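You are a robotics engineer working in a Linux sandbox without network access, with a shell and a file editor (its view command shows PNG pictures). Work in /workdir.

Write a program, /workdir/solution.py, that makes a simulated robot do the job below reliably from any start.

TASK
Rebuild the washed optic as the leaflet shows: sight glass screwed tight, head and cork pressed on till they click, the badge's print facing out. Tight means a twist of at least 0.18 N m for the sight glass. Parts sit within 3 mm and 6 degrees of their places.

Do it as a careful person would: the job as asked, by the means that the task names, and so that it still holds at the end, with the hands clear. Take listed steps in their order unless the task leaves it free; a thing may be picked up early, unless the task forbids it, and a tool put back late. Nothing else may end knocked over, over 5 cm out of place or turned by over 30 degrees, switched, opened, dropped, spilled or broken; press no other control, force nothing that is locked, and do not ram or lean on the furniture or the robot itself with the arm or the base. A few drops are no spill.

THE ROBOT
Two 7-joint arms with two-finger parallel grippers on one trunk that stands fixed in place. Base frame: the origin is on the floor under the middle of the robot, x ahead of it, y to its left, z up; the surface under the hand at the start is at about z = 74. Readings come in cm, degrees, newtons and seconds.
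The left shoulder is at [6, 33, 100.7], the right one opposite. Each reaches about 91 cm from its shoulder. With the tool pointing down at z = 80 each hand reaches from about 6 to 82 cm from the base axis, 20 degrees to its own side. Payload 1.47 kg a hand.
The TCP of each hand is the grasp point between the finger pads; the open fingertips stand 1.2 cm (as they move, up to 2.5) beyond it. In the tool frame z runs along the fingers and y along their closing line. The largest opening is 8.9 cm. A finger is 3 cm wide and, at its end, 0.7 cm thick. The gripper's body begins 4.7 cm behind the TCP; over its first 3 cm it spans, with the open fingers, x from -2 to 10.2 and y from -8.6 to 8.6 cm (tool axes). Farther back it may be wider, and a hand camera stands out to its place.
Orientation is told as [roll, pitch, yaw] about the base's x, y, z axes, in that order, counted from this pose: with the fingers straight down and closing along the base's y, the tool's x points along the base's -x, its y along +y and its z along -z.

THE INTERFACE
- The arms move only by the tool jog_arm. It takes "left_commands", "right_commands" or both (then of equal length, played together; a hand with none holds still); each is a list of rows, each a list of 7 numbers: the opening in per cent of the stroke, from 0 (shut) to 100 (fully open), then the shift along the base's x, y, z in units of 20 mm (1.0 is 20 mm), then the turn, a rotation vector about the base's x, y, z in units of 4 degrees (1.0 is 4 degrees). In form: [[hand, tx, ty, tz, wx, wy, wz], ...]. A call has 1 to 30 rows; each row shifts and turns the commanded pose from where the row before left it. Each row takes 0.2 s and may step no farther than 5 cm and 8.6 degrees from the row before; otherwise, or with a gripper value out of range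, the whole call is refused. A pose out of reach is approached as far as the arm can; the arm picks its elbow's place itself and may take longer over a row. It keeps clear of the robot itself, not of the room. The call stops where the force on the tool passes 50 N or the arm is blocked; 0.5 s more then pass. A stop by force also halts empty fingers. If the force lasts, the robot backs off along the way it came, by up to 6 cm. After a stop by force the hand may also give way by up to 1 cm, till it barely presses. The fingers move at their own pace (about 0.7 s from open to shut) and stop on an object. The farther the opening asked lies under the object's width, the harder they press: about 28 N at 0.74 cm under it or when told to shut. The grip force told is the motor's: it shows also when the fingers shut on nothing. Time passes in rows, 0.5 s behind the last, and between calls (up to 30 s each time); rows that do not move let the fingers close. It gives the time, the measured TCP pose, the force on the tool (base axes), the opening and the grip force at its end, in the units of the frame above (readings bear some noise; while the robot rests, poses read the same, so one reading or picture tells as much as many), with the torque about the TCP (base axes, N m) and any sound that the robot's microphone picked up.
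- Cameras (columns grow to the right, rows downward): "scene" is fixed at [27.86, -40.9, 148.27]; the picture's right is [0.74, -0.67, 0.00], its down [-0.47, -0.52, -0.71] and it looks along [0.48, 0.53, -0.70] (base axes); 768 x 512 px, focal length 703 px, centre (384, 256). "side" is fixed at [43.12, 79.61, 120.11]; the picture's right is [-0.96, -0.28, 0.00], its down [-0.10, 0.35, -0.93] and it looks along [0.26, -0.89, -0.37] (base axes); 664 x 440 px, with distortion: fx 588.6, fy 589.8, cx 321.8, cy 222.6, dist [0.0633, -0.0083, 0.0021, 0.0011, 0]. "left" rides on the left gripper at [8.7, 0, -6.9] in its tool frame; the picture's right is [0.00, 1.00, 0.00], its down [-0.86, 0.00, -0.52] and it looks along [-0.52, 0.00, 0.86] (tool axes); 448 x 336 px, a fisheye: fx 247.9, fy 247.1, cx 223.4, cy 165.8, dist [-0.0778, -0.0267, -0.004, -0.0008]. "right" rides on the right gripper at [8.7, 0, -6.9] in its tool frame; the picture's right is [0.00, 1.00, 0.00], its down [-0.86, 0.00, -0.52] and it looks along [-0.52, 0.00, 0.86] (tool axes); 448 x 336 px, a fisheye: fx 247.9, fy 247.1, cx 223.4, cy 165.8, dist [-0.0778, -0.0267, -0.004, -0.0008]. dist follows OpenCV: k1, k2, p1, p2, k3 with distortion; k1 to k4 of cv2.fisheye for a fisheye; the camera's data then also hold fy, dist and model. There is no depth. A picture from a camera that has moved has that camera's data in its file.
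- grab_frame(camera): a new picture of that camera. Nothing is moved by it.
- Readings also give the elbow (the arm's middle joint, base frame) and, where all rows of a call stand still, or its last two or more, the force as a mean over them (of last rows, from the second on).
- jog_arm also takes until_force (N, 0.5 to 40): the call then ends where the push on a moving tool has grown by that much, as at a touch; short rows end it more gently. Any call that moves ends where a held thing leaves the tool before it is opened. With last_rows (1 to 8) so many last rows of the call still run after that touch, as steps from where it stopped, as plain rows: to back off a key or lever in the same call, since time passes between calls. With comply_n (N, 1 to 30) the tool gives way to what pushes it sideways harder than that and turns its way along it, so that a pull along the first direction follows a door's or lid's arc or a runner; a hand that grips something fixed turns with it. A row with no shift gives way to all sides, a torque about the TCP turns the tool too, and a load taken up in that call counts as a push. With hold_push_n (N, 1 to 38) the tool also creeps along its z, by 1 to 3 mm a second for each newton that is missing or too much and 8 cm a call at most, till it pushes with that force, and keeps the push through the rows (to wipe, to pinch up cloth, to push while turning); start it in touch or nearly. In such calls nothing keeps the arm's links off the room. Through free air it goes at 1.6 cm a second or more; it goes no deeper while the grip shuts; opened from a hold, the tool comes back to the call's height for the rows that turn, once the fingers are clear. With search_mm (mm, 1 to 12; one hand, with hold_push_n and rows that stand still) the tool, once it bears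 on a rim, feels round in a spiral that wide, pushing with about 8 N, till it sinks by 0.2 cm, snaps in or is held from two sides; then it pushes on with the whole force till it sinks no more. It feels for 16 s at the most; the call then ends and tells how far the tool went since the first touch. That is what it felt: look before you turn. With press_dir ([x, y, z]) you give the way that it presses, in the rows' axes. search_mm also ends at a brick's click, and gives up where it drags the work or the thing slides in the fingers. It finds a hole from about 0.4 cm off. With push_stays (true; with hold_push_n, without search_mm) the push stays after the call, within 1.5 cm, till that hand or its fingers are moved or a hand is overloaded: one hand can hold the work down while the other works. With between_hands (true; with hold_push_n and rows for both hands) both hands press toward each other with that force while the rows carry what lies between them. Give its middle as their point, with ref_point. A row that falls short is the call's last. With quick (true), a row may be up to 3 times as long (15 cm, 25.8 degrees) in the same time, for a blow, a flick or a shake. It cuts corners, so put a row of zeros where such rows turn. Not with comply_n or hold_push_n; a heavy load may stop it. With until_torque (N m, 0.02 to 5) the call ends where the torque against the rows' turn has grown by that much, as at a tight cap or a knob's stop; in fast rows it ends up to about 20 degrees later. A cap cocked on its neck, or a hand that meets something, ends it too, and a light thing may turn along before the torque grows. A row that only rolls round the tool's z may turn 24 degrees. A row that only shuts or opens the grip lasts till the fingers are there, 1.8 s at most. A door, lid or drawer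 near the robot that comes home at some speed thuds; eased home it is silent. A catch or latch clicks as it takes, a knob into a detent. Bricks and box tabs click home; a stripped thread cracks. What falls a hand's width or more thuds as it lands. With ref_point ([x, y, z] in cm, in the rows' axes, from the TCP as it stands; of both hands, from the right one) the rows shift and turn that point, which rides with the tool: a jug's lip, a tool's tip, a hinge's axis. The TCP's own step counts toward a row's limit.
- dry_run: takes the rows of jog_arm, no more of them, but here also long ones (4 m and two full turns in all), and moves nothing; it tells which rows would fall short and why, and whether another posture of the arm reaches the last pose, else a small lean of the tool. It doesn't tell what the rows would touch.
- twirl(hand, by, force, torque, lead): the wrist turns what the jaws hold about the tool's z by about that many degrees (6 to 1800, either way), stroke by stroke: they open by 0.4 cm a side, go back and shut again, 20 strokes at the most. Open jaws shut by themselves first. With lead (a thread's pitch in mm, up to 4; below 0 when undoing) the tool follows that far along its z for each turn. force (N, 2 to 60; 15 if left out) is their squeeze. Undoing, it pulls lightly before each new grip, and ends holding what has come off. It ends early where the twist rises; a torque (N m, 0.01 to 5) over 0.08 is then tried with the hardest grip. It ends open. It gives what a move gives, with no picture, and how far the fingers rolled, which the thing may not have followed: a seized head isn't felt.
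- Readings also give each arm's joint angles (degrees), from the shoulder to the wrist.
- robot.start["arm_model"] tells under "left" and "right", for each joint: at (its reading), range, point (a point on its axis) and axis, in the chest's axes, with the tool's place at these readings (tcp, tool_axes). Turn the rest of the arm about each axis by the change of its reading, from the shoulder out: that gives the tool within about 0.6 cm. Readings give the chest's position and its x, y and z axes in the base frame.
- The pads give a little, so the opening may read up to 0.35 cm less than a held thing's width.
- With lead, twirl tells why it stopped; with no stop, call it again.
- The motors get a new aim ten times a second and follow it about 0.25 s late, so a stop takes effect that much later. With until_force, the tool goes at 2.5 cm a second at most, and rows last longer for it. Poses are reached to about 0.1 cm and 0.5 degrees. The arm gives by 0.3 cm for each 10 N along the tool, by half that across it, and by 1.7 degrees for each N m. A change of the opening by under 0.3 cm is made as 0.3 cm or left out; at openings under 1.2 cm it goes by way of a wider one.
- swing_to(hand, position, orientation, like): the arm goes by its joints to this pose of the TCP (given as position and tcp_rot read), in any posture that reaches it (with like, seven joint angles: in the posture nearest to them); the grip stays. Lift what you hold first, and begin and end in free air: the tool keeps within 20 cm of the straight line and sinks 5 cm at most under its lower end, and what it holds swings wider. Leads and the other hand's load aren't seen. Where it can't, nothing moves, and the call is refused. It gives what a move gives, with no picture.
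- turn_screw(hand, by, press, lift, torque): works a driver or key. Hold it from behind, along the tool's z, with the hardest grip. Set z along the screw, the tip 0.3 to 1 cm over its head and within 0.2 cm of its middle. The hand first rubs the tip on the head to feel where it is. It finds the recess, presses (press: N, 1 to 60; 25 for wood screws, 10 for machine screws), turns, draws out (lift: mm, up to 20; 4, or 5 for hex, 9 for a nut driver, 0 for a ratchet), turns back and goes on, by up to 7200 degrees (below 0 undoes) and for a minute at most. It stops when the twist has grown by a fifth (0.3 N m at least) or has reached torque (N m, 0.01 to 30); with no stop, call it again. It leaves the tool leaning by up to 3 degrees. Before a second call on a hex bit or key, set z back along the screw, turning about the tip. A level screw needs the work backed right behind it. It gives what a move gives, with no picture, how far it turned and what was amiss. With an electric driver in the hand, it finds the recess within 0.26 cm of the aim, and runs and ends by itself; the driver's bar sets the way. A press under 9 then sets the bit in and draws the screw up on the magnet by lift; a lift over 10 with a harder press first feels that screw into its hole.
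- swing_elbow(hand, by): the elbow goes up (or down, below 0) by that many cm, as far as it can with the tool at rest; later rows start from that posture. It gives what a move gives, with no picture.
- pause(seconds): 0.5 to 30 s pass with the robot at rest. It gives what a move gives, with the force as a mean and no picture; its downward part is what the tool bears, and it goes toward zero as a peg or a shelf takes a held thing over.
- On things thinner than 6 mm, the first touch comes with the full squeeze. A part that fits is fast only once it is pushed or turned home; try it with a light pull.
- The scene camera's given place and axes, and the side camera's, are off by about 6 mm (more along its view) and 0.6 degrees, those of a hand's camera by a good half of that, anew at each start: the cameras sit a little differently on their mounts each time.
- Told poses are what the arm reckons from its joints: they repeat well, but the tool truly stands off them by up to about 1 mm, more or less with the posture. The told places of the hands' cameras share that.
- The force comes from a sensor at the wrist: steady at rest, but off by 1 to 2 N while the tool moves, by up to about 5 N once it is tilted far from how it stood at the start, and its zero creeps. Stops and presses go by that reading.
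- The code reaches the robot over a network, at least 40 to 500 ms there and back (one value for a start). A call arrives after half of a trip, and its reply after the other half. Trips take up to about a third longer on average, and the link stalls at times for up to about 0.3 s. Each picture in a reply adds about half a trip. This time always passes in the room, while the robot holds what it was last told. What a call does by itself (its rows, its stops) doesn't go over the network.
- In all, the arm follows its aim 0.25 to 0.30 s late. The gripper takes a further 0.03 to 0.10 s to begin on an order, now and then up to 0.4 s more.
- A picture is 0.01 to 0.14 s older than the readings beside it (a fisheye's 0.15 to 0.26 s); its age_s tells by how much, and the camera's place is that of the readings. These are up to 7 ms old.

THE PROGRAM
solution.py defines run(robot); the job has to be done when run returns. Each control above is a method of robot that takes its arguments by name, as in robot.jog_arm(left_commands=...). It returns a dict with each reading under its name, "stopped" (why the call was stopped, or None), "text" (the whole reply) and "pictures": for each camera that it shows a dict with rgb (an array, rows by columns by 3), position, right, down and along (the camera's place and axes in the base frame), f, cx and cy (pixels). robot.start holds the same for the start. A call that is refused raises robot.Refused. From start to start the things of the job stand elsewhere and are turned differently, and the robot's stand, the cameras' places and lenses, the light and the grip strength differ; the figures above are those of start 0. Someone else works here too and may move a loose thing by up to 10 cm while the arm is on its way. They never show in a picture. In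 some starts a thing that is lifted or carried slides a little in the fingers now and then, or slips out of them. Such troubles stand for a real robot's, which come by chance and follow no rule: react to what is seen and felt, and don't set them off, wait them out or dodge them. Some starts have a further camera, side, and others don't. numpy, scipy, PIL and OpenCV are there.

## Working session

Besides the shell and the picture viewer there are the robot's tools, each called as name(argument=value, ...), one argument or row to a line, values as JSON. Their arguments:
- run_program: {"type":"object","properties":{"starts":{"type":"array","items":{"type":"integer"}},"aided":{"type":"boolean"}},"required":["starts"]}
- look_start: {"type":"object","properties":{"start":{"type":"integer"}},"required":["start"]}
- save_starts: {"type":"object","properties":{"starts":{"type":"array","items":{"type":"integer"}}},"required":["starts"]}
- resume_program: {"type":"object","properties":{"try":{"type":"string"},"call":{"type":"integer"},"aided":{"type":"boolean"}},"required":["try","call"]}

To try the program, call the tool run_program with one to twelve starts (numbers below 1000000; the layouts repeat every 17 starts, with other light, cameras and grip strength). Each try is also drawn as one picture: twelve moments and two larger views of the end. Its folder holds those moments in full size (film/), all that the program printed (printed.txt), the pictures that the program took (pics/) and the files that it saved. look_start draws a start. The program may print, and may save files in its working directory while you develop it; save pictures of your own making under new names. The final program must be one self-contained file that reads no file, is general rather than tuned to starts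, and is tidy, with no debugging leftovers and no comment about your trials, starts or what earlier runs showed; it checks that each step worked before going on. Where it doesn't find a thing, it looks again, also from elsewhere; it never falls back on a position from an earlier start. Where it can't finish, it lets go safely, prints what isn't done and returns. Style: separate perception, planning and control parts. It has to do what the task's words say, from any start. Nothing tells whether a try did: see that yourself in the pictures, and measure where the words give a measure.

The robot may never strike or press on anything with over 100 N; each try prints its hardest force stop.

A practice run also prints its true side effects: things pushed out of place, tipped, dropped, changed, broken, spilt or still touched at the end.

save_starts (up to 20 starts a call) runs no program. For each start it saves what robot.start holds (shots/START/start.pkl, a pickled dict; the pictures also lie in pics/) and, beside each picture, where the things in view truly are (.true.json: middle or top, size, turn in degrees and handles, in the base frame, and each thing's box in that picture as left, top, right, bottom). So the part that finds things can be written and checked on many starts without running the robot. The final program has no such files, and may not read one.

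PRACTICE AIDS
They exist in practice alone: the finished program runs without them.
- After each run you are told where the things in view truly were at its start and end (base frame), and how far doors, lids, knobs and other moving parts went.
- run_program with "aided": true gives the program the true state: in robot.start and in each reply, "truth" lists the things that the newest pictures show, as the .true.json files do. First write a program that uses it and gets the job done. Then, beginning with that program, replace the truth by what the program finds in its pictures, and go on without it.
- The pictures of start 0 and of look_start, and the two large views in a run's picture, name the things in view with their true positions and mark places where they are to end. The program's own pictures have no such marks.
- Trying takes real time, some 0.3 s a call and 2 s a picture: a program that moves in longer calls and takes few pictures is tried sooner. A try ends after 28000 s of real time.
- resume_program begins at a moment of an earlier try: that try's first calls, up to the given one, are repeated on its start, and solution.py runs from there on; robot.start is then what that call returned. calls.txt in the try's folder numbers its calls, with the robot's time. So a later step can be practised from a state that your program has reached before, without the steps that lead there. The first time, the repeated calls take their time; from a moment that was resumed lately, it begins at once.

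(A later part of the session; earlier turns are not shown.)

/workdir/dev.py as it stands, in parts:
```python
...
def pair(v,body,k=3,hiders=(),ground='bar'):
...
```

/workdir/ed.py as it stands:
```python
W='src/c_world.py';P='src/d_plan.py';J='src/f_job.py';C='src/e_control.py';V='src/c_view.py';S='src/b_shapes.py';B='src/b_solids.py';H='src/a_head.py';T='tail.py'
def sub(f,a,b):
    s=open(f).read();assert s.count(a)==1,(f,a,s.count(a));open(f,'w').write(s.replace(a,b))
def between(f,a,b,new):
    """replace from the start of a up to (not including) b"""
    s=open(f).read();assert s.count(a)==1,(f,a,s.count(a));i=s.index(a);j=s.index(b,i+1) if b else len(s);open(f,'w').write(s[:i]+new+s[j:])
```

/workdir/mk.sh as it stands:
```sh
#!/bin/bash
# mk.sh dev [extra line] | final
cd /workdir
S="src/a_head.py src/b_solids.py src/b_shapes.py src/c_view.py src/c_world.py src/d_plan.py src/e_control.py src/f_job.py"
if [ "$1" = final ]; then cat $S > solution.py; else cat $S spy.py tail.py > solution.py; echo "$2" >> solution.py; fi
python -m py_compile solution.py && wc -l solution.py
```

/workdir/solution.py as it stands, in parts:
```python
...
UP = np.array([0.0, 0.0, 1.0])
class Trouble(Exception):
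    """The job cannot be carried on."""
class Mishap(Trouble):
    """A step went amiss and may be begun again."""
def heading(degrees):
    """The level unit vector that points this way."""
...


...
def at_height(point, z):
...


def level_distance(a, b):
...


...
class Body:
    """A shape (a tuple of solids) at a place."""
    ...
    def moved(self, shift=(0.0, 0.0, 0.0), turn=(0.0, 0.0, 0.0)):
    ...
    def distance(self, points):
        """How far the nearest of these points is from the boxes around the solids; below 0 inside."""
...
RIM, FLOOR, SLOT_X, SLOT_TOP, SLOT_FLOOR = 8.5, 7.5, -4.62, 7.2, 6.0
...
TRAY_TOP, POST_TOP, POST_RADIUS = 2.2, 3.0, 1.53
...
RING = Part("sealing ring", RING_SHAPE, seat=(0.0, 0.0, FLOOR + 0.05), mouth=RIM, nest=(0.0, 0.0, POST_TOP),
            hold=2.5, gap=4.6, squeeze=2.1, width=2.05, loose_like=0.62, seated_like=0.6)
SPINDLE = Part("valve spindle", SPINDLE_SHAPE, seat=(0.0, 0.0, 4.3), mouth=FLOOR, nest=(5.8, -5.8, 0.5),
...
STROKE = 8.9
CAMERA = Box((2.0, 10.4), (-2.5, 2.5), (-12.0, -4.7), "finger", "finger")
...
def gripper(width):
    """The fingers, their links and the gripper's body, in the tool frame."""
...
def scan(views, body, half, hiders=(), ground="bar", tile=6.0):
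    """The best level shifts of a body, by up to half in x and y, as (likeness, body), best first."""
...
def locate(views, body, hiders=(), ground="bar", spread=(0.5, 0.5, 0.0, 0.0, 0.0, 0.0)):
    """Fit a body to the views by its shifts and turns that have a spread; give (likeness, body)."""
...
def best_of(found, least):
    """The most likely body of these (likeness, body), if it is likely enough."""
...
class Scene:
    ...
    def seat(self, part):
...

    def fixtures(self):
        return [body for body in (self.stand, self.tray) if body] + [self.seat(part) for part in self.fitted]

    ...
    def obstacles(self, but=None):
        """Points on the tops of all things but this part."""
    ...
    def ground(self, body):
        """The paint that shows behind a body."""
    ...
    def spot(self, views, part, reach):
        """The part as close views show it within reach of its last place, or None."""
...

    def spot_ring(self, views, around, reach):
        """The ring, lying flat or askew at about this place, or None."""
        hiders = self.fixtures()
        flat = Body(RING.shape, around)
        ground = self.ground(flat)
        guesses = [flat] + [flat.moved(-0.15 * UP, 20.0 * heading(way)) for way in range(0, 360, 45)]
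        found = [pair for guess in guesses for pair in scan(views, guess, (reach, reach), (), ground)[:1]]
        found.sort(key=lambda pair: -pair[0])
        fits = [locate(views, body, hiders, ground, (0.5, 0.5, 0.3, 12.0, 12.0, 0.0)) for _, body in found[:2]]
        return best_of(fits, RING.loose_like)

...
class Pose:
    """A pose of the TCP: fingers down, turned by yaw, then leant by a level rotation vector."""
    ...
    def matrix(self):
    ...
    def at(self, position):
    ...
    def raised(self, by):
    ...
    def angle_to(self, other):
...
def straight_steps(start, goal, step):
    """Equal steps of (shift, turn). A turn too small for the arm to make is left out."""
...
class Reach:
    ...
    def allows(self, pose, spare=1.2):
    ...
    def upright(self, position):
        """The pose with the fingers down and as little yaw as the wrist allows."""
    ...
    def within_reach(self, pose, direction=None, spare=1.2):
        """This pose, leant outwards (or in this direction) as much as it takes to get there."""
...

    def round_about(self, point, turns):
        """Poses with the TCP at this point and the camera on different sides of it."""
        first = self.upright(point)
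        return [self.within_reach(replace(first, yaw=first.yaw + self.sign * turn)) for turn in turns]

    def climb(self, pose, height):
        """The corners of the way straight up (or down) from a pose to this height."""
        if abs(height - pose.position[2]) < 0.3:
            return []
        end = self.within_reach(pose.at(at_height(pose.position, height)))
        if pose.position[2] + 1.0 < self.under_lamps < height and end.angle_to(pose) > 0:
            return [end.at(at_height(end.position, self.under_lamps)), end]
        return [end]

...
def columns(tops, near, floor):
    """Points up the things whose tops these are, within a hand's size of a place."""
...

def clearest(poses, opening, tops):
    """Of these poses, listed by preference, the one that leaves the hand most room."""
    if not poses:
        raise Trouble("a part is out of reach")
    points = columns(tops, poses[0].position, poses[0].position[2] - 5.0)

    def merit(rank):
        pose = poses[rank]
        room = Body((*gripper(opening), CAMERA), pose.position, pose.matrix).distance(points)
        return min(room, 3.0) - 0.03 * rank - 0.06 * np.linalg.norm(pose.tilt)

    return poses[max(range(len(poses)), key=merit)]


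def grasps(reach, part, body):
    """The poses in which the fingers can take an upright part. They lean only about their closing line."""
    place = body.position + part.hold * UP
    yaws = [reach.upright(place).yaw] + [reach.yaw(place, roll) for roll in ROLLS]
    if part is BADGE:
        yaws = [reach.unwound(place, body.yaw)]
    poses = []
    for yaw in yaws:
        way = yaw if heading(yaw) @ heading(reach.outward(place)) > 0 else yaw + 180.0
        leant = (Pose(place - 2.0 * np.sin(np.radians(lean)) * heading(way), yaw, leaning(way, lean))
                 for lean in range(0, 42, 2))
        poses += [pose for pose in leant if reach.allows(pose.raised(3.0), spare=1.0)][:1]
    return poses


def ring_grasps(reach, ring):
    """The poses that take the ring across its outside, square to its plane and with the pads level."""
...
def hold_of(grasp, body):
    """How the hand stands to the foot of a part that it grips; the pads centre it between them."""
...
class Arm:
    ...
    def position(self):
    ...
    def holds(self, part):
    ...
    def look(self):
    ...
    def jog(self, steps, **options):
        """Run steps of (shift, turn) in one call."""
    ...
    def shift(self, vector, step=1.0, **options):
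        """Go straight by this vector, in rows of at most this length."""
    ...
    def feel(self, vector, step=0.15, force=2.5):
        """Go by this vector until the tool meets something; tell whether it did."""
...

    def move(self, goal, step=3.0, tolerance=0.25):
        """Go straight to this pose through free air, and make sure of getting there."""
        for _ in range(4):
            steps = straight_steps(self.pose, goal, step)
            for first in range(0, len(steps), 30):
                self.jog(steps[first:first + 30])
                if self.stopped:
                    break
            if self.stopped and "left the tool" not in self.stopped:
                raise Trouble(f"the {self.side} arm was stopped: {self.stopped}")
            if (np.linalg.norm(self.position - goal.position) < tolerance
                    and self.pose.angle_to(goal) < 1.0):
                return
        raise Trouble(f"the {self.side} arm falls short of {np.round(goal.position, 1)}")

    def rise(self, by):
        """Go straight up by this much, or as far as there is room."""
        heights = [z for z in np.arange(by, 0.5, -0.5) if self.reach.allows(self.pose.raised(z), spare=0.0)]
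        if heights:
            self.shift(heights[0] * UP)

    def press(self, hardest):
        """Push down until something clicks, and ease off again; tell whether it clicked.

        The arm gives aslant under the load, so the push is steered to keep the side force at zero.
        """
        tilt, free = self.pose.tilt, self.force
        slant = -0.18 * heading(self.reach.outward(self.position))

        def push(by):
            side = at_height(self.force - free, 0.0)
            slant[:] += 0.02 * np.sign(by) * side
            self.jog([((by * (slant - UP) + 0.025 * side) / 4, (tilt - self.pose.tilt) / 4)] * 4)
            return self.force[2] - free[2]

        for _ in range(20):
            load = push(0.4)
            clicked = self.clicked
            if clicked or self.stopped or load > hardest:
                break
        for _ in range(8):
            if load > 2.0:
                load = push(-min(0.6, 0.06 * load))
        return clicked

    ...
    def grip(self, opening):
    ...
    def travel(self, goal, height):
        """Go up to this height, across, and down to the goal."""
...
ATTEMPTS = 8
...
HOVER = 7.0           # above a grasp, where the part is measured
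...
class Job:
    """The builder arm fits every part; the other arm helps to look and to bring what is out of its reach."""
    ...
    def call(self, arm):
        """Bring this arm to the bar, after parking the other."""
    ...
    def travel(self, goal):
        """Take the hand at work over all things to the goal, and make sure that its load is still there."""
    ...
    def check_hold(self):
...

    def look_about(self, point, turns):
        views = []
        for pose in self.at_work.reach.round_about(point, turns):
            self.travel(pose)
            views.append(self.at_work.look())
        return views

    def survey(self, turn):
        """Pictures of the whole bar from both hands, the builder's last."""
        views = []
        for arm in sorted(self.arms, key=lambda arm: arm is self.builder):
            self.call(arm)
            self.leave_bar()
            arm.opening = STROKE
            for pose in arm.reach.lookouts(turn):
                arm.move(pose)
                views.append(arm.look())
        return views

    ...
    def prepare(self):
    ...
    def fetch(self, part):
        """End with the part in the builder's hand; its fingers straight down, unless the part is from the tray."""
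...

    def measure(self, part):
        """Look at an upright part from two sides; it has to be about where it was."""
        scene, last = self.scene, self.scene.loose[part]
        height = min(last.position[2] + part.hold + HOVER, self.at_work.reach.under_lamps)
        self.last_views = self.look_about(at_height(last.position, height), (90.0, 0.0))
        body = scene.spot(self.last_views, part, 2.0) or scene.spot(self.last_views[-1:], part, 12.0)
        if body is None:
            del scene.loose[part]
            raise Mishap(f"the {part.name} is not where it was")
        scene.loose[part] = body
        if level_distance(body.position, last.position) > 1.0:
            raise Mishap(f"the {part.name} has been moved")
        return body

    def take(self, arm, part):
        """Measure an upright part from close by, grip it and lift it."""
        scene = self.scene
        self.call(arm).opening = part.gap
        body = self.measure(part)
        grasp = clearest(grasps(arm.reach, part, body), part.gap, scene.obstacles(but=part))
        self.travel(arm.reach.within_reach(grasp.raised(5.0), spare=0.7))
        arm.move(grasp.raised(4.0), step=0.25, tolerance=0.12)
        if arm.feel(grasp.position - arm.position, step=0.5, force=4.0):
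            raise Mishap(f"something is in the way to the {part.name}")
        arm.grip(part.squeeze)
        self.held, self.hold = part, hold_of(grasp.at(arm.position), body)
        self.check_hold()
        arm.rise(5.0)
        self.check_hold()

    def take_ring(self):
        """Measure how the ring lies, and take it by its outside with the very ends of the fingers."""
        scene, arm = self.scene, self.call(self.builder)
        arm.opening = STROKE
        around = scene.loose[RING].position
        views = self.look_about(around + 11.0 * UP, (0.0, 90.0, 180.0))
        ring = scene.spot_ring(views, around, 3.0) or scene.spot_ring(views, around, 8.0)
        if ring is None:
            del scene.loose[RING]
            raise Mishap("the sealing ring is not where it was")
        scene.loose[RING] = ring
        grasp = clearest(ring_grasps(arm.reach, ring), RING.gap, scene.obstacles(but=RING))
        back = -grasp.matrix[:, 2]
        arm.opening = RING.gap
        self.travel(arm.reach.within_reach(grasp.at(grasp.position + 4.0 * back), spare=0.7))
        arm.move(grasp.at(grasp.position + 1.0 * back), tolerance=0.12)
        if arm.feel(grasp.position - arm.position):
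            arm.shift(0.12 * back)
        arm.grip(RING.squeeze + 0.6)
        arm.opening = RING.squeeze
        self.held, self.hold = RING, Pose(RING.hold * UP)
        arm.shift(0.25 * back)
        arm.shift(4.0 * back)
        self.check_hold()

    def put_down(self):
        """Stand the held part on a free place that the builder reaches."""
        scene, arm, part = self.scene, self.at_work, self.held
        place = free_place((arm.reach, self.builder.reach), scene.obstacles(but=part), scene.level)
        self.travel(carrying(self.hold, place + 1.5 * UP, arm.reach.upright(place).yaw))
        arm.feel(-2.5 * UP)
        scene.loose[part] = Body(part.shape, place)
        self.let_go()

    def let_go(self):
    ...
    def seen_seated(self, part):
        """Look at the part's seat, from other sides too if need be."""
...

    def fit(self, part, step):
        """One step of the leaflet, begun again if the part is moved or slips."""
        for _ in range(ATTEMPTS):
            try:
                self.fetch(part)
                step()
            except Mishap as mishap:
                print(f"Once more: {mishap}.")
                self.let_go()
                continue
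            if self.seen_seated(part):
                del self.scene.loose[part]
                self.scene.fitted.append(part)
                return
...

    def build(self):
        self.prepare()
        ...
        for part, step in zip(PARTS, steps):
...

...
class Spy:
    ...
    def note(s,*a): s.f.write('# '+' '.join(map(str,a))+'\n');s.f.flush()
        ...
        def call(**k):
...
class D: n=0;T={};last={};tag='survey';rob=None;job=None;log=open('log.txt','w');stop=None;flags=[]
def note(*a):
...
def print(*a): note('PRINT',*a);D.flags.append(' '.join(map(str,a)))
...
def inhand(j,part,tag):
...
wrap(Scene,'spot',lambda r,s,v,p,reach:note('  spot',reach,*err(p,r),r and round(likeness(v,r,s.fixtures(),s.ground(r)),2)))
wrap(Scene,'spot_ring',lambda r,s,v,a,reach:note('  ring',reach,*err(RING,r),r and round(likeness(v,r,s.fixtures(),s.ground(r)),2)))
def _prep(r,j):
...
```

```bash
cd /workdir && python - <<'E'
from ed import *
sub(S,'hold=2.5, gap=4.6, squeeze=2.1, width=2.05,','hold=2.5, gap=4.6, squeeze=1.6, width=1.9,')
between(C,'    def move(self','    def press','''    def move(self, goal, step=3.0, tolerance=0.25):
        """Go straight to this pose through free air, and make sure of getting there."""
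        for _ in range(4):
            steps = straight_steps(self.pose, goal, step)
            for first in range(0, len(steps), 30):
                self.jog(steps[first:first + 30])
                if self.stopped and "left the tool" in self.stopped:
                    raise Mishap("a part has left the fingers")
                if self.stopped:
                    raise Trouble(f"the {self.side} arm was stopped: {self.stopped}")
            miss, angle = np.linalg.norm(self.position - goal.position), self.pose.angle_to(goal)
            if miss < tolerance and angle < 1.0:
                break
        if miss > 0.8 or angle > 4.0:
            raise Trouble(f"the {self.side} arm falls short of {np.round(goal.position, 1)}")

    def rise(self, by):
        """Go straight up by this much, or as far as there is room."""
        heights = [z for z in np.arange(by, 0.5, -0.5) if self.reach.allows(self.pose.raised(z), spare=0.0)]
        if heights:
            self.shift(heights[0] * UP)

''')
between(P,'def clearest','def grasps','''def room_for(pose, opening, points):
    return Body((*gripper(opening), CAMERA), pose.position, pose.matrix).distance(points)


def clearest(poses, opening, tops):
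    """Of these poses, listed by preference, the one that leaves the hand most room."""
    if not poses:
        raise Trouble("a part is out of reach")
    points = columns(tops, poses[0].position, poses[0].position[2] - 5.0)
    merits = [min(room_for(pose, opening, points), 3.0) - 0.03 * rank - 0.06 * np.linalg.norm(pose.tilt)
              for rank, pose in enumerate(poses)]
    return poses[int(np.argmax(merits))]


def viewpoint(reach, point, turn, opening, tops):
    """A pose with the TCP at this point, or as far above it as the hand needs, and the camera turned round it."""
    points = columns(tops, point, point[2] - 5.0)
    for rise in range(12):
        pose = reach.upright(point + rise * UP)
        pose = reach.within_reach(replace(pose, yaw=pose.yaw + reach.sign * turn))
        if room_for(pose, opening, points) > 1.5:
            break
    return pose


''')
between(P,'    def round_about','    def climb','')
between(J,'    def look_about','    def survey','''    def look_about(self, point, turns):
        arm, views = self.at_work, []
        for turn in turns:
            self.travel(viewpoint(arm.reach, point, turn, arm.opening, self.scene.obstacles()))
            views.append(arm.look())
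        return views

''')
between(W,'    def spot_ring',None,'''    def spot_ring(self, views, reach):
        """The ring, lying flat or askew on anything within reach of its last place, or None."""
        last = self.loose[RING].position
        best = lambda bodies, reach: sorted(
            (pair for body in bodies for pair in scan(views, body, (reach, reach), (), "shaded board")[:1]),
            key=lambda pair: -pair[0])[:3]
        levels = self.level + np.arange(0.0, RIM + 0.6, 0.75)
        flat = best_of(best((Body(RING.shape, at_height(last, level)) for level in levels), reach), 0.2)
        if flat is None:
            return None
        guesses = [flat] + [flat.moved(turn=20.0 * heading(way)) for way in range(0, 360, 45)]
        fits = [locate(views, body, self.fixtures(), self.ground(body), (0.5, 0.5, 0.5, 12.0, 12.0, 0.0))
                for _, body in best(guesses, 1.0)]
        return best_of(fits, RING.loose_like)
''')
between(J,'''        arm.grip(part.squeeze)
        self.held''','    def put_down','''        arm.grip(part.squeeze)
        self.held, self.hold = part, hold_of(grasp.at(arm.position), body)
        self.check_hold()
        if arm.feel(1.0 * UP, step=0.3, force=10.0) and arm.holds(part):
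            raise Mishap(f"the {part.name} does not come up")
        arm.rise(4.0)
        self.check_hold()

    def take_ring(self):
        """Measure how the ring lies, and take it by its outside with the very ends of the fingers."""
        scene, arm = self.scene, self.call(self.builder)
        arm.opening = STROKE
        last = scene.loose[RING].position
        views = self.look_about(at_height(last, scene.level + 14.0), (0.0, 90.0, 180.0))
        ring = scene.spot_ring(views, 3.0) or scene.spot_ring(views, 10.0)
        self.note(RING, ring, within=4.0)
        grasp = clearest(ring_grasps(arm.reach, ring), RING.gap, scene.obstacles(but=RING))
        back = -grasp.matrix[:, 2]
        arm.opening = RING.gap
        self.travel(arm.reach.within_reach(grasp.at(grasp.position + 4.0 * back), spare=0.7))
        arm.move(grasp.at(grasp.position + 1.0 * back), step=0.5, tolerance=0.12)
        if arm.feel(grasp.position - arm.position):
            arm.shift(0.12 * back)
        self.held, self.hold = RING, Pose(RING.hold * UP)
        for _ in range(3):
            arm.grip(RING.squeeze + 1.0)
            arm.opening = RING.squeeze
            arm.shift(0.3 * back, step=0.1)
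            if arm.width < POST_RADIUS + 1.0:
                break
            arm.grip(RING.gap)  # the fingers have caught the post under it
        self.check_hold()
        arm.shift(1.0 * back, step=0.15)
        arm.shift(3.0 * back)
        self.check_hold()

''')
between(J,'    def measure(self','    def take(self','''    def note(self, part, body, within):
        """Note where a part was seen; to be measured well, it had to be about where it was."""
        last = self.scene.loose.pop(part)
        if body is None:
            raise Mishap(f"the {part.name} is not where it was")
        self.scene.loose[part] = body
        if level_distance(body.position, last.position) > within:
            raise Mishap(f"the {part.name} has been moved")

    def measure(self, part):
        """Look at an upright part from two sides."""
        scene, last = self.scene, self.scene.loose[part]
        height = min(last.position[2] + part.hold + HOVER, self.at_work.reach.under_lamps)
        views = self.last_views = self.look_about(at_height(last.position, height), (90.0, 0.0))
        self.note(part, scene.spot(views, part, 2.0) or scene.spot(views[-1:], part, 12.0), within=1.0)

''')
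sub(J,'''        body = self.measure(part)
''','''        if not scene.at_seat(part):
            self.measure(part)
        body = scene.loose[part]
''')
sub(W,'''    def fixtures(self):''','''    def at_seat(self, part):
        return part in self.loose and np.allclose(self.loose[part].position, self.seat(part).position)

    def fixtures(self):''')
between(J,'    def fit(self, part','    def build','''    def after_mishap(self, part):
        """Open the hand. A part that has slipped out is sought below it, and first in its seat."""
        scene, arm = self.scene, self.at_work
        if not self.held:
            return arm.rise(4.0)
        below = at_height(arm.position, scene.level)
        self.let_go()
        if level_distance(below, scene.loose[part].position) > 3.0:
            scene.loose[part] = Body(part.shape, below)
        if level_distance(below, scene.seat(part).position) < 3.0 and self.seen_seated(part):
            scene.loose[part] = scene.seat(part)

    def fit(self, part, step):
        """One step of the leaflet, begun again if the part is moved or slips."""
        scene = self.scene
        for _ in range(ATTEMPTS):
            try:
                self.fetch(part)
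                step()
                done = self.seen_seated(part)
                scene.loose[part] = Body(part.shape, at_height(scene.seat(part).position, scene.level))
            except Mishap as mishap:
                print(f"Once more: {mishap}.")
                self.after_mishap(part)
                done = part.nest and scene.at_seat(part)  # the parts from the tray only have to lie there
            if done:
                del scene.loose[part]
                return scene.fitted.append(part)
        raise Trouble(f"the {part.name} could not be fitted")

''')
sub(T,"lambda r,s,v,a,reach:note('  ring'","lambda r,s,v,reach:note('  ring'")
E
cat > x_ring.py <<'E'
def build(self):
    self.prepare();scene,arm=self.scene,self.builder;rng=np.random.default_rng(int(abs(arm.position[0])*1000));D.tag='ring'
    for k in range(14):
        try:
            self.fetch(RING)
            self.travel(arm.reach.upright(scene.stand.position+12.5*UP));inhand(self,RING,'x')
            a=rng.uniform(0,360);tgt=scene.tray.position+heading(a)*rng.choice([0,.5,1.,1.4,2.5,4])+(3+2.5+rng.choice([.7,3]))*UP
            if k%5==4:tgt=scene.stand.position+[*rng.uniform(-1,1,2)*[1.5,1.5],13.5]
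            self.travel(arm.reach.upright(tgt));arm.grip(4.4);raise Mishap('dropped at '+str(tgt-scene.tray.position))
        except Mishap as m:
            note('RR',m);self.after_mishap(RING)
            if scene.at_seat(RING):break
Job.build=build
E
./mk.sh dev; cat x_ring.py >> solution.py
```

```text
1626 solution.py
```

run_program(
  starts=[26,19,11],
  aided=true,
)

```text
start 26: the program ran to its end; ended at 745 s after 465 calls; force stops 0; side effects: none; picture: runs/027_start26/film.png
truly, at the start (base frame, cm): sealing ring middle [64.9, 15.9, 77.1], turned 90.0 degrees; valve spindle middle [69.5, 10.0, 78.3], turned 90.0 degrees; coil spring middle [63.7, 10.0, 77.7], turned 90.0 degrees; measure badge middle [69.5, 15.6, 76.2], turned -90.0 degrees; sight glass middle [69.6, -15.4, 76.1], turned 99.0 degrees; optic head middle [72.6, -22.2, 76.2], turned -75.0 degrees; cork sleeve middle [53.1, -18.2, 75.2], turned -71.0 degrees; thumb nut middle [62.0, 45.0, 91.2], turned -90.0 degrees; tasting glass middle [58.0, -30.5, 77.5], turned 90.0 degrees; top cover middle [62.0, 50.0, 90.5], turned -90.0 degrees; steel barrel middle [62.0, 50.0, 83.7], turned -90.0 degrees; tasting glass middle [66.8, -30.5, 77.5], turned 90.0 degrees; piston middle [62.0, 50.0, 87.6], turned -90.0 degrees; thumb nut middle [62.0, 55.0, 91.2], turned -90.0 degrees; valve cage middle [62.0, 50.0, 78.7], turned -90.0 degrees
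truly, at the end (base frame, cm): sealing ring middle [55.9, 19.2, 74.2], turned -1.0 degrees; valve spindle middle [69.5, 10.0, 78.3], turned 90.0 degrees; coil spring middle [63.7, 10.0, 77.7], turned 90.0 degrees; measure badge middle [69.5, 15.6, 76.2], turned -90.0 degrees; sight glass middle [69.6, -15.4, 76.1], turned 99.0 degrees; optic head middle [72.6, -22.2, 76.2], turned -75.0 degrees; cork sleeve middle [53.1, -18.2, 75.2], turned -71.0 degrees; thumb nut middle [62.0, 55.0, 91.2], turned -90.0 degrees; top cover middle [62.0, 50.0, 90.5], turned -90.0 degrees; thumb nut middle [62.0, 45.0, 91.2], turned -90.0 degrees; steel barrel middle [62.0, 50.0, 83.7], turned -90.0 degrees; piston middle [62.0, 50.0, 87.6], turned -90.0 degrees
745s taps {} ['The optic is rebuilt.']

start 19: the program ran to its end; ended at 660 s after 363 calls; force stops 0; side effects: none; picture: runs/027_start19/film.png
truly, at the start (base frame, cm): sealing ring middle [59.3, 20.7, 77.2], turned 83.0 degrees; valve spindle middle [64.5, 15.0, 78.3], turned 90.0 degrees; coil spring middle [58.7, 15.0, 77.7], turned 90.0 degrees; measure badge middle [64.5, 20.6, 76.2], turned -90.0 degrees; sight glass middle [47.0, -1.8, 76.1], turned -75.0 degrees; optic head middle [59.3, -10.9, 76.2], turned -157.0 degrees; cork sleeve middle [58.6, -5.2, 75.2], turned 92.0 degrees; thumb nut middle [57.0, 50.0, 91.2], turned -90.0 degrees; top cover middle [57.0, 55.0, 90.5], turned -90.0 degrees; tasting glass middle [53.0, -25.5, 77.5], turned 90.0 degrees; steel barrel middle [57.0, 55.0, 83.7], turned -90.0 degrees; thumb nut middle [57.0, 60.0, 91.2], turned -90.0 degrees; tasting glass middle [61.8, -25.5, 77.5], turned 90.0 degrees; piston middle [57.0, 55.0, 87.6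], turned -90.0 degrees; valve cage middle [57.0, 55.0, 78.7], turned -90.0 degrees; tasting glass middle [70.6, -25.5, 77.5], turned 90.0 degrees
truly, at the end (base frame, cm): sealing ring middle [48.6, 1.6, 75.8], turned 67.0 degrees; valve spindle middle [64.5, 15.0, 78.3], turned 90.0 degrees; coil spring middle [58.7, 15.0, 77.7], turned 90.0 degrees; measure badge middle [64.5, 20.6, 76.2], turned -90.0 degrees; sight glass middle [47.0, -1.8, 76.1], turned -75.0 degrees; optic head middle [59.3, -10.9, 76.2], turned -157.0 degrees; cork sleeve middle [58.6, -5.2, 75.2], turned 92.0 degrees; thumb nut middle [57.0, 50.0, 91.2], turned -90.0 degrees; thumb nut middle [57.0, 60.0, 91.2], turned -90.0 degrees; top cover middle [57.0, 55.0, 90.5], turned -90.0 degrees; steel barrel middle [57.0, 55.0, 83.7], turned -90.0 degrees; piston middle [57.0, 55.0, 87.6], turned -90.0 degrees; valve cage middle [57.0, 55.0, 78.7], turned -90.0 degrees; flight board middle [56.0, -50.0, 75.1], turned -90.0 degrees
660s taps {} ['Stopped: the sealing ring is not to be seen. Not fitted: sealing ring, valve spindle, spring, sight glass, head, cork, badge.']

start 11: the program ran to its end; ended at 383 s after 201 calls; force stops 0; side effects: none; picture: runs/027_start11/film.png
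truly, at the start (base frame, cm): sealing ring middle [58.7, 20.8, 77.2], turned 90.0 degrees; valve spindle middle [64.5, 15.0, 78.3], turned 90.0 degrees; coil spring middle [58.7, 15.0, 77.7], turned 90.0 degrees; measure badge middle [64.5, 20.6, 76.2], turned -90.0 degrees; sight glass middle [73.6, 0.9, 76.1], turned -109.0 degrees; optic head middle [74.3, 19.9, 76.2], turned -13.0 degrees; cork sleeve middle [53.2, -10.8, 75.2], turned -93.0 degrees; thumb nut middle [57.0, 50.0, 91.2], turned -90.0 degrees; top cover middle [57.0, 55.0, 90.5], turned -90.0 degrees; tasting glass middle [53.0, -25.5, 77.5], turned 90.0 degrees; steel barrel middle [57.0, 55.0, 83.7], turned -90.0 degrees; piston middle [57.0, 55.0, 87.6], turned -90.0 degrees; thumb nut middle [57.0, 60.0, 91.2], turned -90.0 degrees; tasting glass middle [61.8, -25.5, 77.5], turned 90.0 degrees
truly, at the end (base frame, cm): sealing ring middle [56.5, 3.1, 81.8], turned 30.0 degrees; valve spindle middle [64.5, 15.0, 78.3], turned 90.0 degrees; coil spring middle [58.7, 15.0, 77.7], turned 90.0 degrees; measure badge middle [64.5, 20.6, 76.2], turned -90.0 degrees; sight glass middle [73.6, 0.9, 76.1], turned -109.0 degrees; optic head middle [74.3, 19.9, 76.2], turned -13.0 degrees; cork sleeve middle [53.2, -10.8, 75.2], turned -93.0 degrees; thumb nut middle [57.0, 50.0, 91.2], turned -90.0 degrees; thumb nut middle [57.0, 60.0, 91.2], turned -90.0 degrees; top cover middle [57.0, 55.0, 90.5], turned -90.0 degrees; steel barrel middle [57.0, 55.0, 83.7], turned -90.0 degrees; piston middle [57.0, 55.0, 87.6], turned -90.0 degrees; flight board middle [56.0, -50.0, 75.1], turned -90.0 degrees
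383s taps {} ['The optic is rebuilt.']
```

```bash
cd /workdir && r=$(ls runs | tail -1 | cut -c1-3); for s in 26 19 11; do tail -n +3 runs/${r}_start$s/log.txt | cut -d' ' -f2- | sed 's/  */ /g' | tr '\n' '|' | sed 's/| ring 3/\n ring 3/g'; echo; echo; done
```

```text
 ring 3.0 [-0.03 0.01 0.07] tilt 22 22.6 0.89| inhand x [-0.17 0.02 0.09] tilt 4 w 1.88 g 7.3 |RR dropped at [0. 0. 8.5]
 ring 3.0 [-0.08 -0.02 0.03] tilt 0 0.3 0.91| inhand x [0.05 0. 0.05] tilt 0 w 1.88 g 7.5 |RR dropped at [ 1.27 -0.59 6.2 ]
 ring 3.0 [-0.02 0.01 0.12] tilt 20 20.5 0.91| inhand x [ 0.15 -0.06 -0.06] tilt 5 w 1.88 g 7.5 |RR dropped at [-0.95 0.32 6.2 ]
 ring 3.0 [-0.08 -0. -0.04] tilt 22 23.1 0.92| inhand x [-0.22 -0.05 -0.01] tilt 4 w 1.83 g 6.4 |RR dropped at [ 2.5 -0.12 6.2 ]
 ring 3.0 [-0.03 0.07 0.03] tilt 16 16.2 0.9| inhand x [ 0.01 -0.03 0.15] tilt 1 w 1.83 g 7.5 |RR dropped at [ -1.34 -16.44 13.5 ]| seated False 0.03 (array([1.14, 1.14, 0.89]), 0)
 ring 3.0 [ 0.02 -0.03 0.18] tilt 0 1.0 0.72| inhand x [ 0. -0.04 0.24] tilt 2 w 1.83 g 6.4 |RR dropped at [-0.73 3.93 6.2 ]
 ring 3.0 [-0. 0.02 0.1 ] tilt 180 1.2 0.92| inhand x [ 0.1 -0.05 0.11] tilt 180 w 1.88 g 8.1 |RR dropped at [0. 0. 6.2]
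 ring 3.0 [-0.02 0.08 0.08] tilt 180 0.2 0.92| inhand x [-0.04 -0.01 -0.04] tilt 180 w 1.88 g 7.0 |RR dropped at [ 0.5 -0.05 6.2 ]
 ring 3.0 [0.02 0.02 0.04] tilt 180 1.3 0.89|RR the sealing ring is not in the fingers
 ring 3.0 [-0.11 0.06 -0.03] tilt 180 1.4 0.88| inhand x [-0.07 -0.06 0.05] tilt 180 w 1.8 g 7.4 |RR dropped at [ -2.82 -19.24 13.5 ]| seated False 0.1 (array([-0.46, -1.46, 0.89]), 180)
 ring 3.0 [-0.02 0.01 0.16] tilt 180 0.5 0.75| inhand x [-0.02 -0.09 0.24] tilt 179 w 1.8 g 7.0 |RR dropped at [0.35 0.35 6.2 ]
 ring 3.0 [-0.05 0.06 0.03] tilt 180 1.2 0.88| inhand x [0.09 0. 0.06] tilt 180 w 1.88 g 7.0 |RR dropped at [2.07 3.42 8.5 ]
 ring 3.0 [-0.09 -0.03 0.13] tilt 0 1.1 0.83| inhand x [ 0.09 -0.02 0.13] tilt 0 w 1.83 g 6.8 |RR dropped at [-1.05 0.93 8.5 ]
 ring 3.0 None None| ring 10.0 [-0.08 0.05 0.13] tilt 0 0.9 0.94|RR the sealing ring has been moved|PRINT The optic is rebuilt.|

 ring 3.0 [-0.01 0.03 -0.02] tilt 7 8.9 0.88| inhand x [ 0.02 -0.03 0.08] tilt 9 w 1.87 g 9.7 |RR dropped at [-0.18 -0.47 8.5 ]
 ring 3.0 [ 0.02 0.11 -0.07] tilt 24 26.2 0.91| inhand x [ 0.31 0.03 -0.05] tilt 2 w 1.87 g 9.6 |RR dropped at [1.04 0.94 6.2 ]
 ring 3.0 [-0.01 0.08 -0.1 ] tilt 21 22.2 0.88| inhand x [-0.14 0.06 0.01] tilt 3 w 1.85 g 9.2 |RR dropped at [-0.58 0.82 6.2 ]
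 ring 3.0 [-0. -0.01 0.01] tilt 24 25.5 0.89| inhand x [ 0. -0.05 0.1 ] tilt 7 w 1.87 g 9.4 |RR dropped at [-0.08 0.49 6.2 ]
 ring 3.0 [-0.03 -0.03 -0.04] tilt 0 1.4 0.87|RR a part has left the fingers
 ring 3.0 None None| ring 10.0 [-0.05 0.05 -0. ] tilt 0 0.9 0.94|RR the sealing ring has been moved
 ring 3.0 [-0.02 0.08 -0.1 ] tilt 0 0.7 0.93| inhand x [ 0.09 -0.04 0.07] tilt 0 w 1.85 g 9.2 |RR dropped at [-0.54 1.29 6.2 ]
 ring 3.0 [-0.05 0.02 -0.12] tilt 21 21.6 0.89| inhand x [-0.01 0.08 0.02] tilt 5 w 1.85 g 8.0 |RR dropped at [0. 0. 8.5]
 ring 3.0 [-0.02 0.05 -0.04] tilt 23 24.2 0.89| inhand x [-0.08 -0.02 0.17] tilt 2 w 1.85 g 8.9 |RR a part has left the fingers
 ring 3.0 None None| ring 10.0 None None|RR the sealing ring is not where it was|PRINT Stopped: the sealing ring is not to be seen. Not fitted: sealing ring, valve spindle, spring, sight glass, head, cork, badge.|

 ring 3.0 [0.03 0.04 0.08] tilt 0 0.4 0.91| inhand x [ 0.04 -0.05 0.11] tilt 0 w 1.85 g 8.2 |RR dropped at [ 0.11 -0.49 8.5 ]
 ring 3.0 [0.06 0.01 0.09] tilt 25 28.0 0.88|RR the sealing ring is not in the fingers
 ring 3.0 [ 0.02 0.07 -0.07] tilt 18 17.7 0.88| inhand x [-0.06 0.02 0.08] tilt 3 w 1.85 g 8.6 |RR dropped at [ 0.5 -0.01 6.2 ]
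 ring 3.0 [-0.05 0.05 -0.05] tilt 25 26.2 0.87| inhand x [ 0.31 -0.02 0.08] tilt 8 w 1.85 g 9.1 |RR dropped at [0. 0. 8.5]
 ring 3.0 [ 0.02 -0.01 0.09] tilt 0 0.9 0.84| inhand x [0.11 0.03 0.16] tilt 0 w 1.78 g 7.1 |RR dropped at [ -1.81 -17.81 13.5 ]| seated True 0.73 (array([-0.01, 0.1 , -0.02]), 0)|PRINT The optic is rebuilt.|
```

```bash
cd /workdir && grep -B9 "a part has left" runs/027_start19/calls.log | cut -c1-200; for s in 26 11; do grep -B6 "is not in the" runs/027_start$s/calls.log | cut -c1-200; done
```

```text
191 326s l jog_ 13r g4.60 d[0.32,-0.33,0.06] t[0.3,-0.2,-90.3]  -> [58.59,21.26,88.41] [0.1,-0.1,92.7] F[-0.6,-1.4,-0.3] w4.61 g0.2 
192 327s l jog_ 2r g4.60 d[0.08,0.01,-5.0] t[0.0,0.0,0.0]  -> [58.73,21.26,83.41] [-0.1,0.0,92.3] F[-0.9,-0.8,-0.4] w4.61 g0.1 
193 329s l jog_ 7r g4.60 d[-0.06,0.01,-3.0] t[0.0,0.0,0.0]  -> [58.65,21.27,80.38] [-0.1,0.0,92.3] F[-0.6,-0.7,-0.4] w4.61 g0.0 
194 331s l jog_ 7r g4.60 d[0.02,0.0,-0.97] t[0.0,0.0,0.0] {'until_force': 2.5} -> [58.68,21.27,79.5] [-0.1,0.0,92.3] F[-0.7,-1.0,-0.9] w4.61 g0.0 
195 332s l jog_ 1r g2.60 d[0.0,0.0,0.0] t[0.0,0.0,0.0]  -> [58.64,21.26,79.52] [0.0,0.0,92.3] F[-1.5,-0.8,1.7] w2.47 g2.5 
196 333s l jog_ 3r g1.60 d[0.0,0.0,0.3] t[0.0,0.0,0.0]  -> [58.58,21.28,79.73] [0.0,0.0,92.5] F[-0.6,-1.1,-0.7] w1.85 g10.0 
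197 335s l jog_ 7r g1.60 d[0.0,0.0,1.0] t[0.0,0.0,0.0]  -> [58.62,21.24,80.66] [0.0,0.0,92.5] F[-0.7,-0.8,-0.6] w1.85 g10.0 
198 336s l jog_ 3r g1.60 d[0.0,0.0,3.0] t[0.0,0.0,0.0]  -> [58.59,21.26,83.73] [0.0,0.0,92.5] F[-0.8,-1.0,-0.6] w1.85 g9.4 
199 338s l jog_ 2r g1.60 d[0.0,0.0,4.78] t[0.0,0.0,0.0]  -> [58.61,21.28,88.58] [-0.1,0.0,92.5] F[-0.8,-0.8,-0.7] w1.44 g0.0 ['stopped in row 2 (left hand): the held thing left the tool; the commanded
# RR a part has left the fingers
--
295 503s l jog_ 3r g1.60 d[1.23,-0.06,2.74] t[0.0,0.0,0.0]  -> [62.44,20.8,82.92] [1.8,24.4,2.5] F[-1.0,-1.2,-0.5] w1.85 g9.2 
296 504s l jog_ 2r g1.60 d[0.0,0.0,5.59] t[0.0,0.0,0.0]  -> [62.46,20.78,88.57] [2.0,24.4,2.6] F[-1.3,-1.2,-0.3] w1.85 g9.3 
297 507s l jog_ 7r g1.60 d[-5.96,-17.73,-0.06] t[-1.4,-24.4,-2.1]  -> [56.58,3.14,88.5] [-0.1,0.1,0.0] F[-1.1,-0.7,-0.7] w1.85 g9.2 
298 508s l jog_ 1r g1.60 d[-0.08,-0.09,-1.99] t[0.0,0.0,0.0]  -> [56.52,3.02,86.52] [-0.1,0.1,0.0] F[-1.3,-0.7,-0.5] w1.85 g8.9 
299 508s l grab {'camera': 'left'} ->  
#   inhand x [-0.08 -0.02  0.17] tilt 2 w 1.85 g 8.9 
300 509s l jog_ 1r g1.60 d[0.0,0.0,1.99] t[0.0,0.0,0.0]  -> [56.51,3.03,88.44] [-0.1,0.2,-0.1] F[-1.2,-0.7,-0.7] w1.85 g8.5 
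301 511s l jog_ 6r g1.60 d[1.15,17.94,0.07] t[0.1,-0.2,2.0]  -> [57.66,20.88,88.58] [-0.1,-0.1,2.0] F[-0.9,-0.4,-0.7] w1.85 g9.4 
302 513s l jog_ 3r g1.60 d[-0.0,0.09,-6.07] t[0.0,0.0,0.0]  -> [57.63,20.93,82.52] [-0.1,-0.1,1.9] F[-1.1,-0.7,-0.4] w1.49 g0.1 ['stopped in row 3 (left hand): the held thing left the tool; the comman
# RR a part has left the fingers
318 515s l jog_ 7r g4.60 d[-0.02,0.02,-3.03] t[0.0,0.0,0.0]  -> [64.34,15.81,80.48] [-0.1,-0.3,0.0] F[0.1,0.2,0.3] w4.61 g0.1 
319 517s l jog_ 7r g4.60 d[-0.02,0.01,-0.99] t[0.0,0.0,0.0] {'until_force': 2.5} -> [64.33,15.85,79.51] [-0.1,-0.3,0.0] F[0.5,0.3,0.4] w4.61 g0.1 
320 518s l jog_ 1r g2.60 d[0.0,0.0,0.0] t[0.0,0.0,0.0]  -> [64.33,15.85,79.52] [-0.1,-0.3,0.0] F[0.4,0.4,0.5] w2.67 g1.6 
321 519s l jog_ 3r g1.60 d[0.0,0.0,0.3] t[0.0,0.0,0.0]  -> [64.31,15.85,79.76] [0.0,-0.3,0.0] F[0.5,0.2,0.1] w1.83 g7.1 
322 521s l jog_ 7r g1.60 d[0.0,0.0,1.0] t[0.0,0.0,0.0]  -> [64.31,15.82,80.78] [0.0,-0.3,0.0] F[0.4,0.3,-0.1] w1.51 g0.0 
323 522s l jog_ 3r g1.60 d[0.0,0.0,3.0] t[0.0,0.0,0.0]  -> [64.34,15.83,81.14] [0.0,-0.3,0.0] F[0.3,0.0,0.2] w1.51 g0.1 ['stopped in row 1 (left hand): the held thing left the tool; the commanded pose
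# RR the sealing ring is not in the fingers
97 214s l jog_ 11r g4.60 d[1.43,-3.5,-0.03] t[20.2,25.8,-68.0]  -> [60.23,17.35,88.54] [-0.5,-27.9,111.4] F[-0.1,-0.1,-0.3] w4.65 g0.0 
98 215s l jog_ 2r g4.60 d[-0.12,0.03,-5.74] t[0.0,0.0,0.0]  -> [60.0,17.31,82.74] [-0.3,-28.0,111.5] F[-0.3,-0.4,-0.2] w4.65 g0.1 
99 218s l jog_ 6r g4.60 d[-0.39,1.38,-2.59] t[0.0,0.0,0.0]  -> [59.56,18.76,80.19] [-0.3,-28.0,111.5] F[0.0,-0.2,0.0] w4.65 g0.1 
100 220s l jog_ 7r g4.60 d[-0.12,0.37,-0.92] t[0.0,0.0,0.0] {'until_force': 2.5} -> [59.49,19.08,79.32] [-0.3,-28.0,111.5] F[-0.2,-0.5,-0.3] w4.65 g0.2 
101 221s l jog_ 1r g2.60 d[0.0,0.0,0.0] t[0.0,0.0,0.0]  -> [59.49,19.05,79.35] [-0.3,-28.0,111.5] F[-0.1,-1.2,0.2] w3.6 g24.4 
102 223s l jog_ 3r g1.60 d[0.05,-0.13,0.26] t[0.0,0.0,0.0]  -> [59.51,18.91,79.52] [-0.4,-27.9,111.6] F[-0.5,-0.4,-0.4] w1.5 g0.1 ['stopped in row 3 (left hand): the held thing left the tool; the comm
# RR the sealing ring is not in the fingers
```

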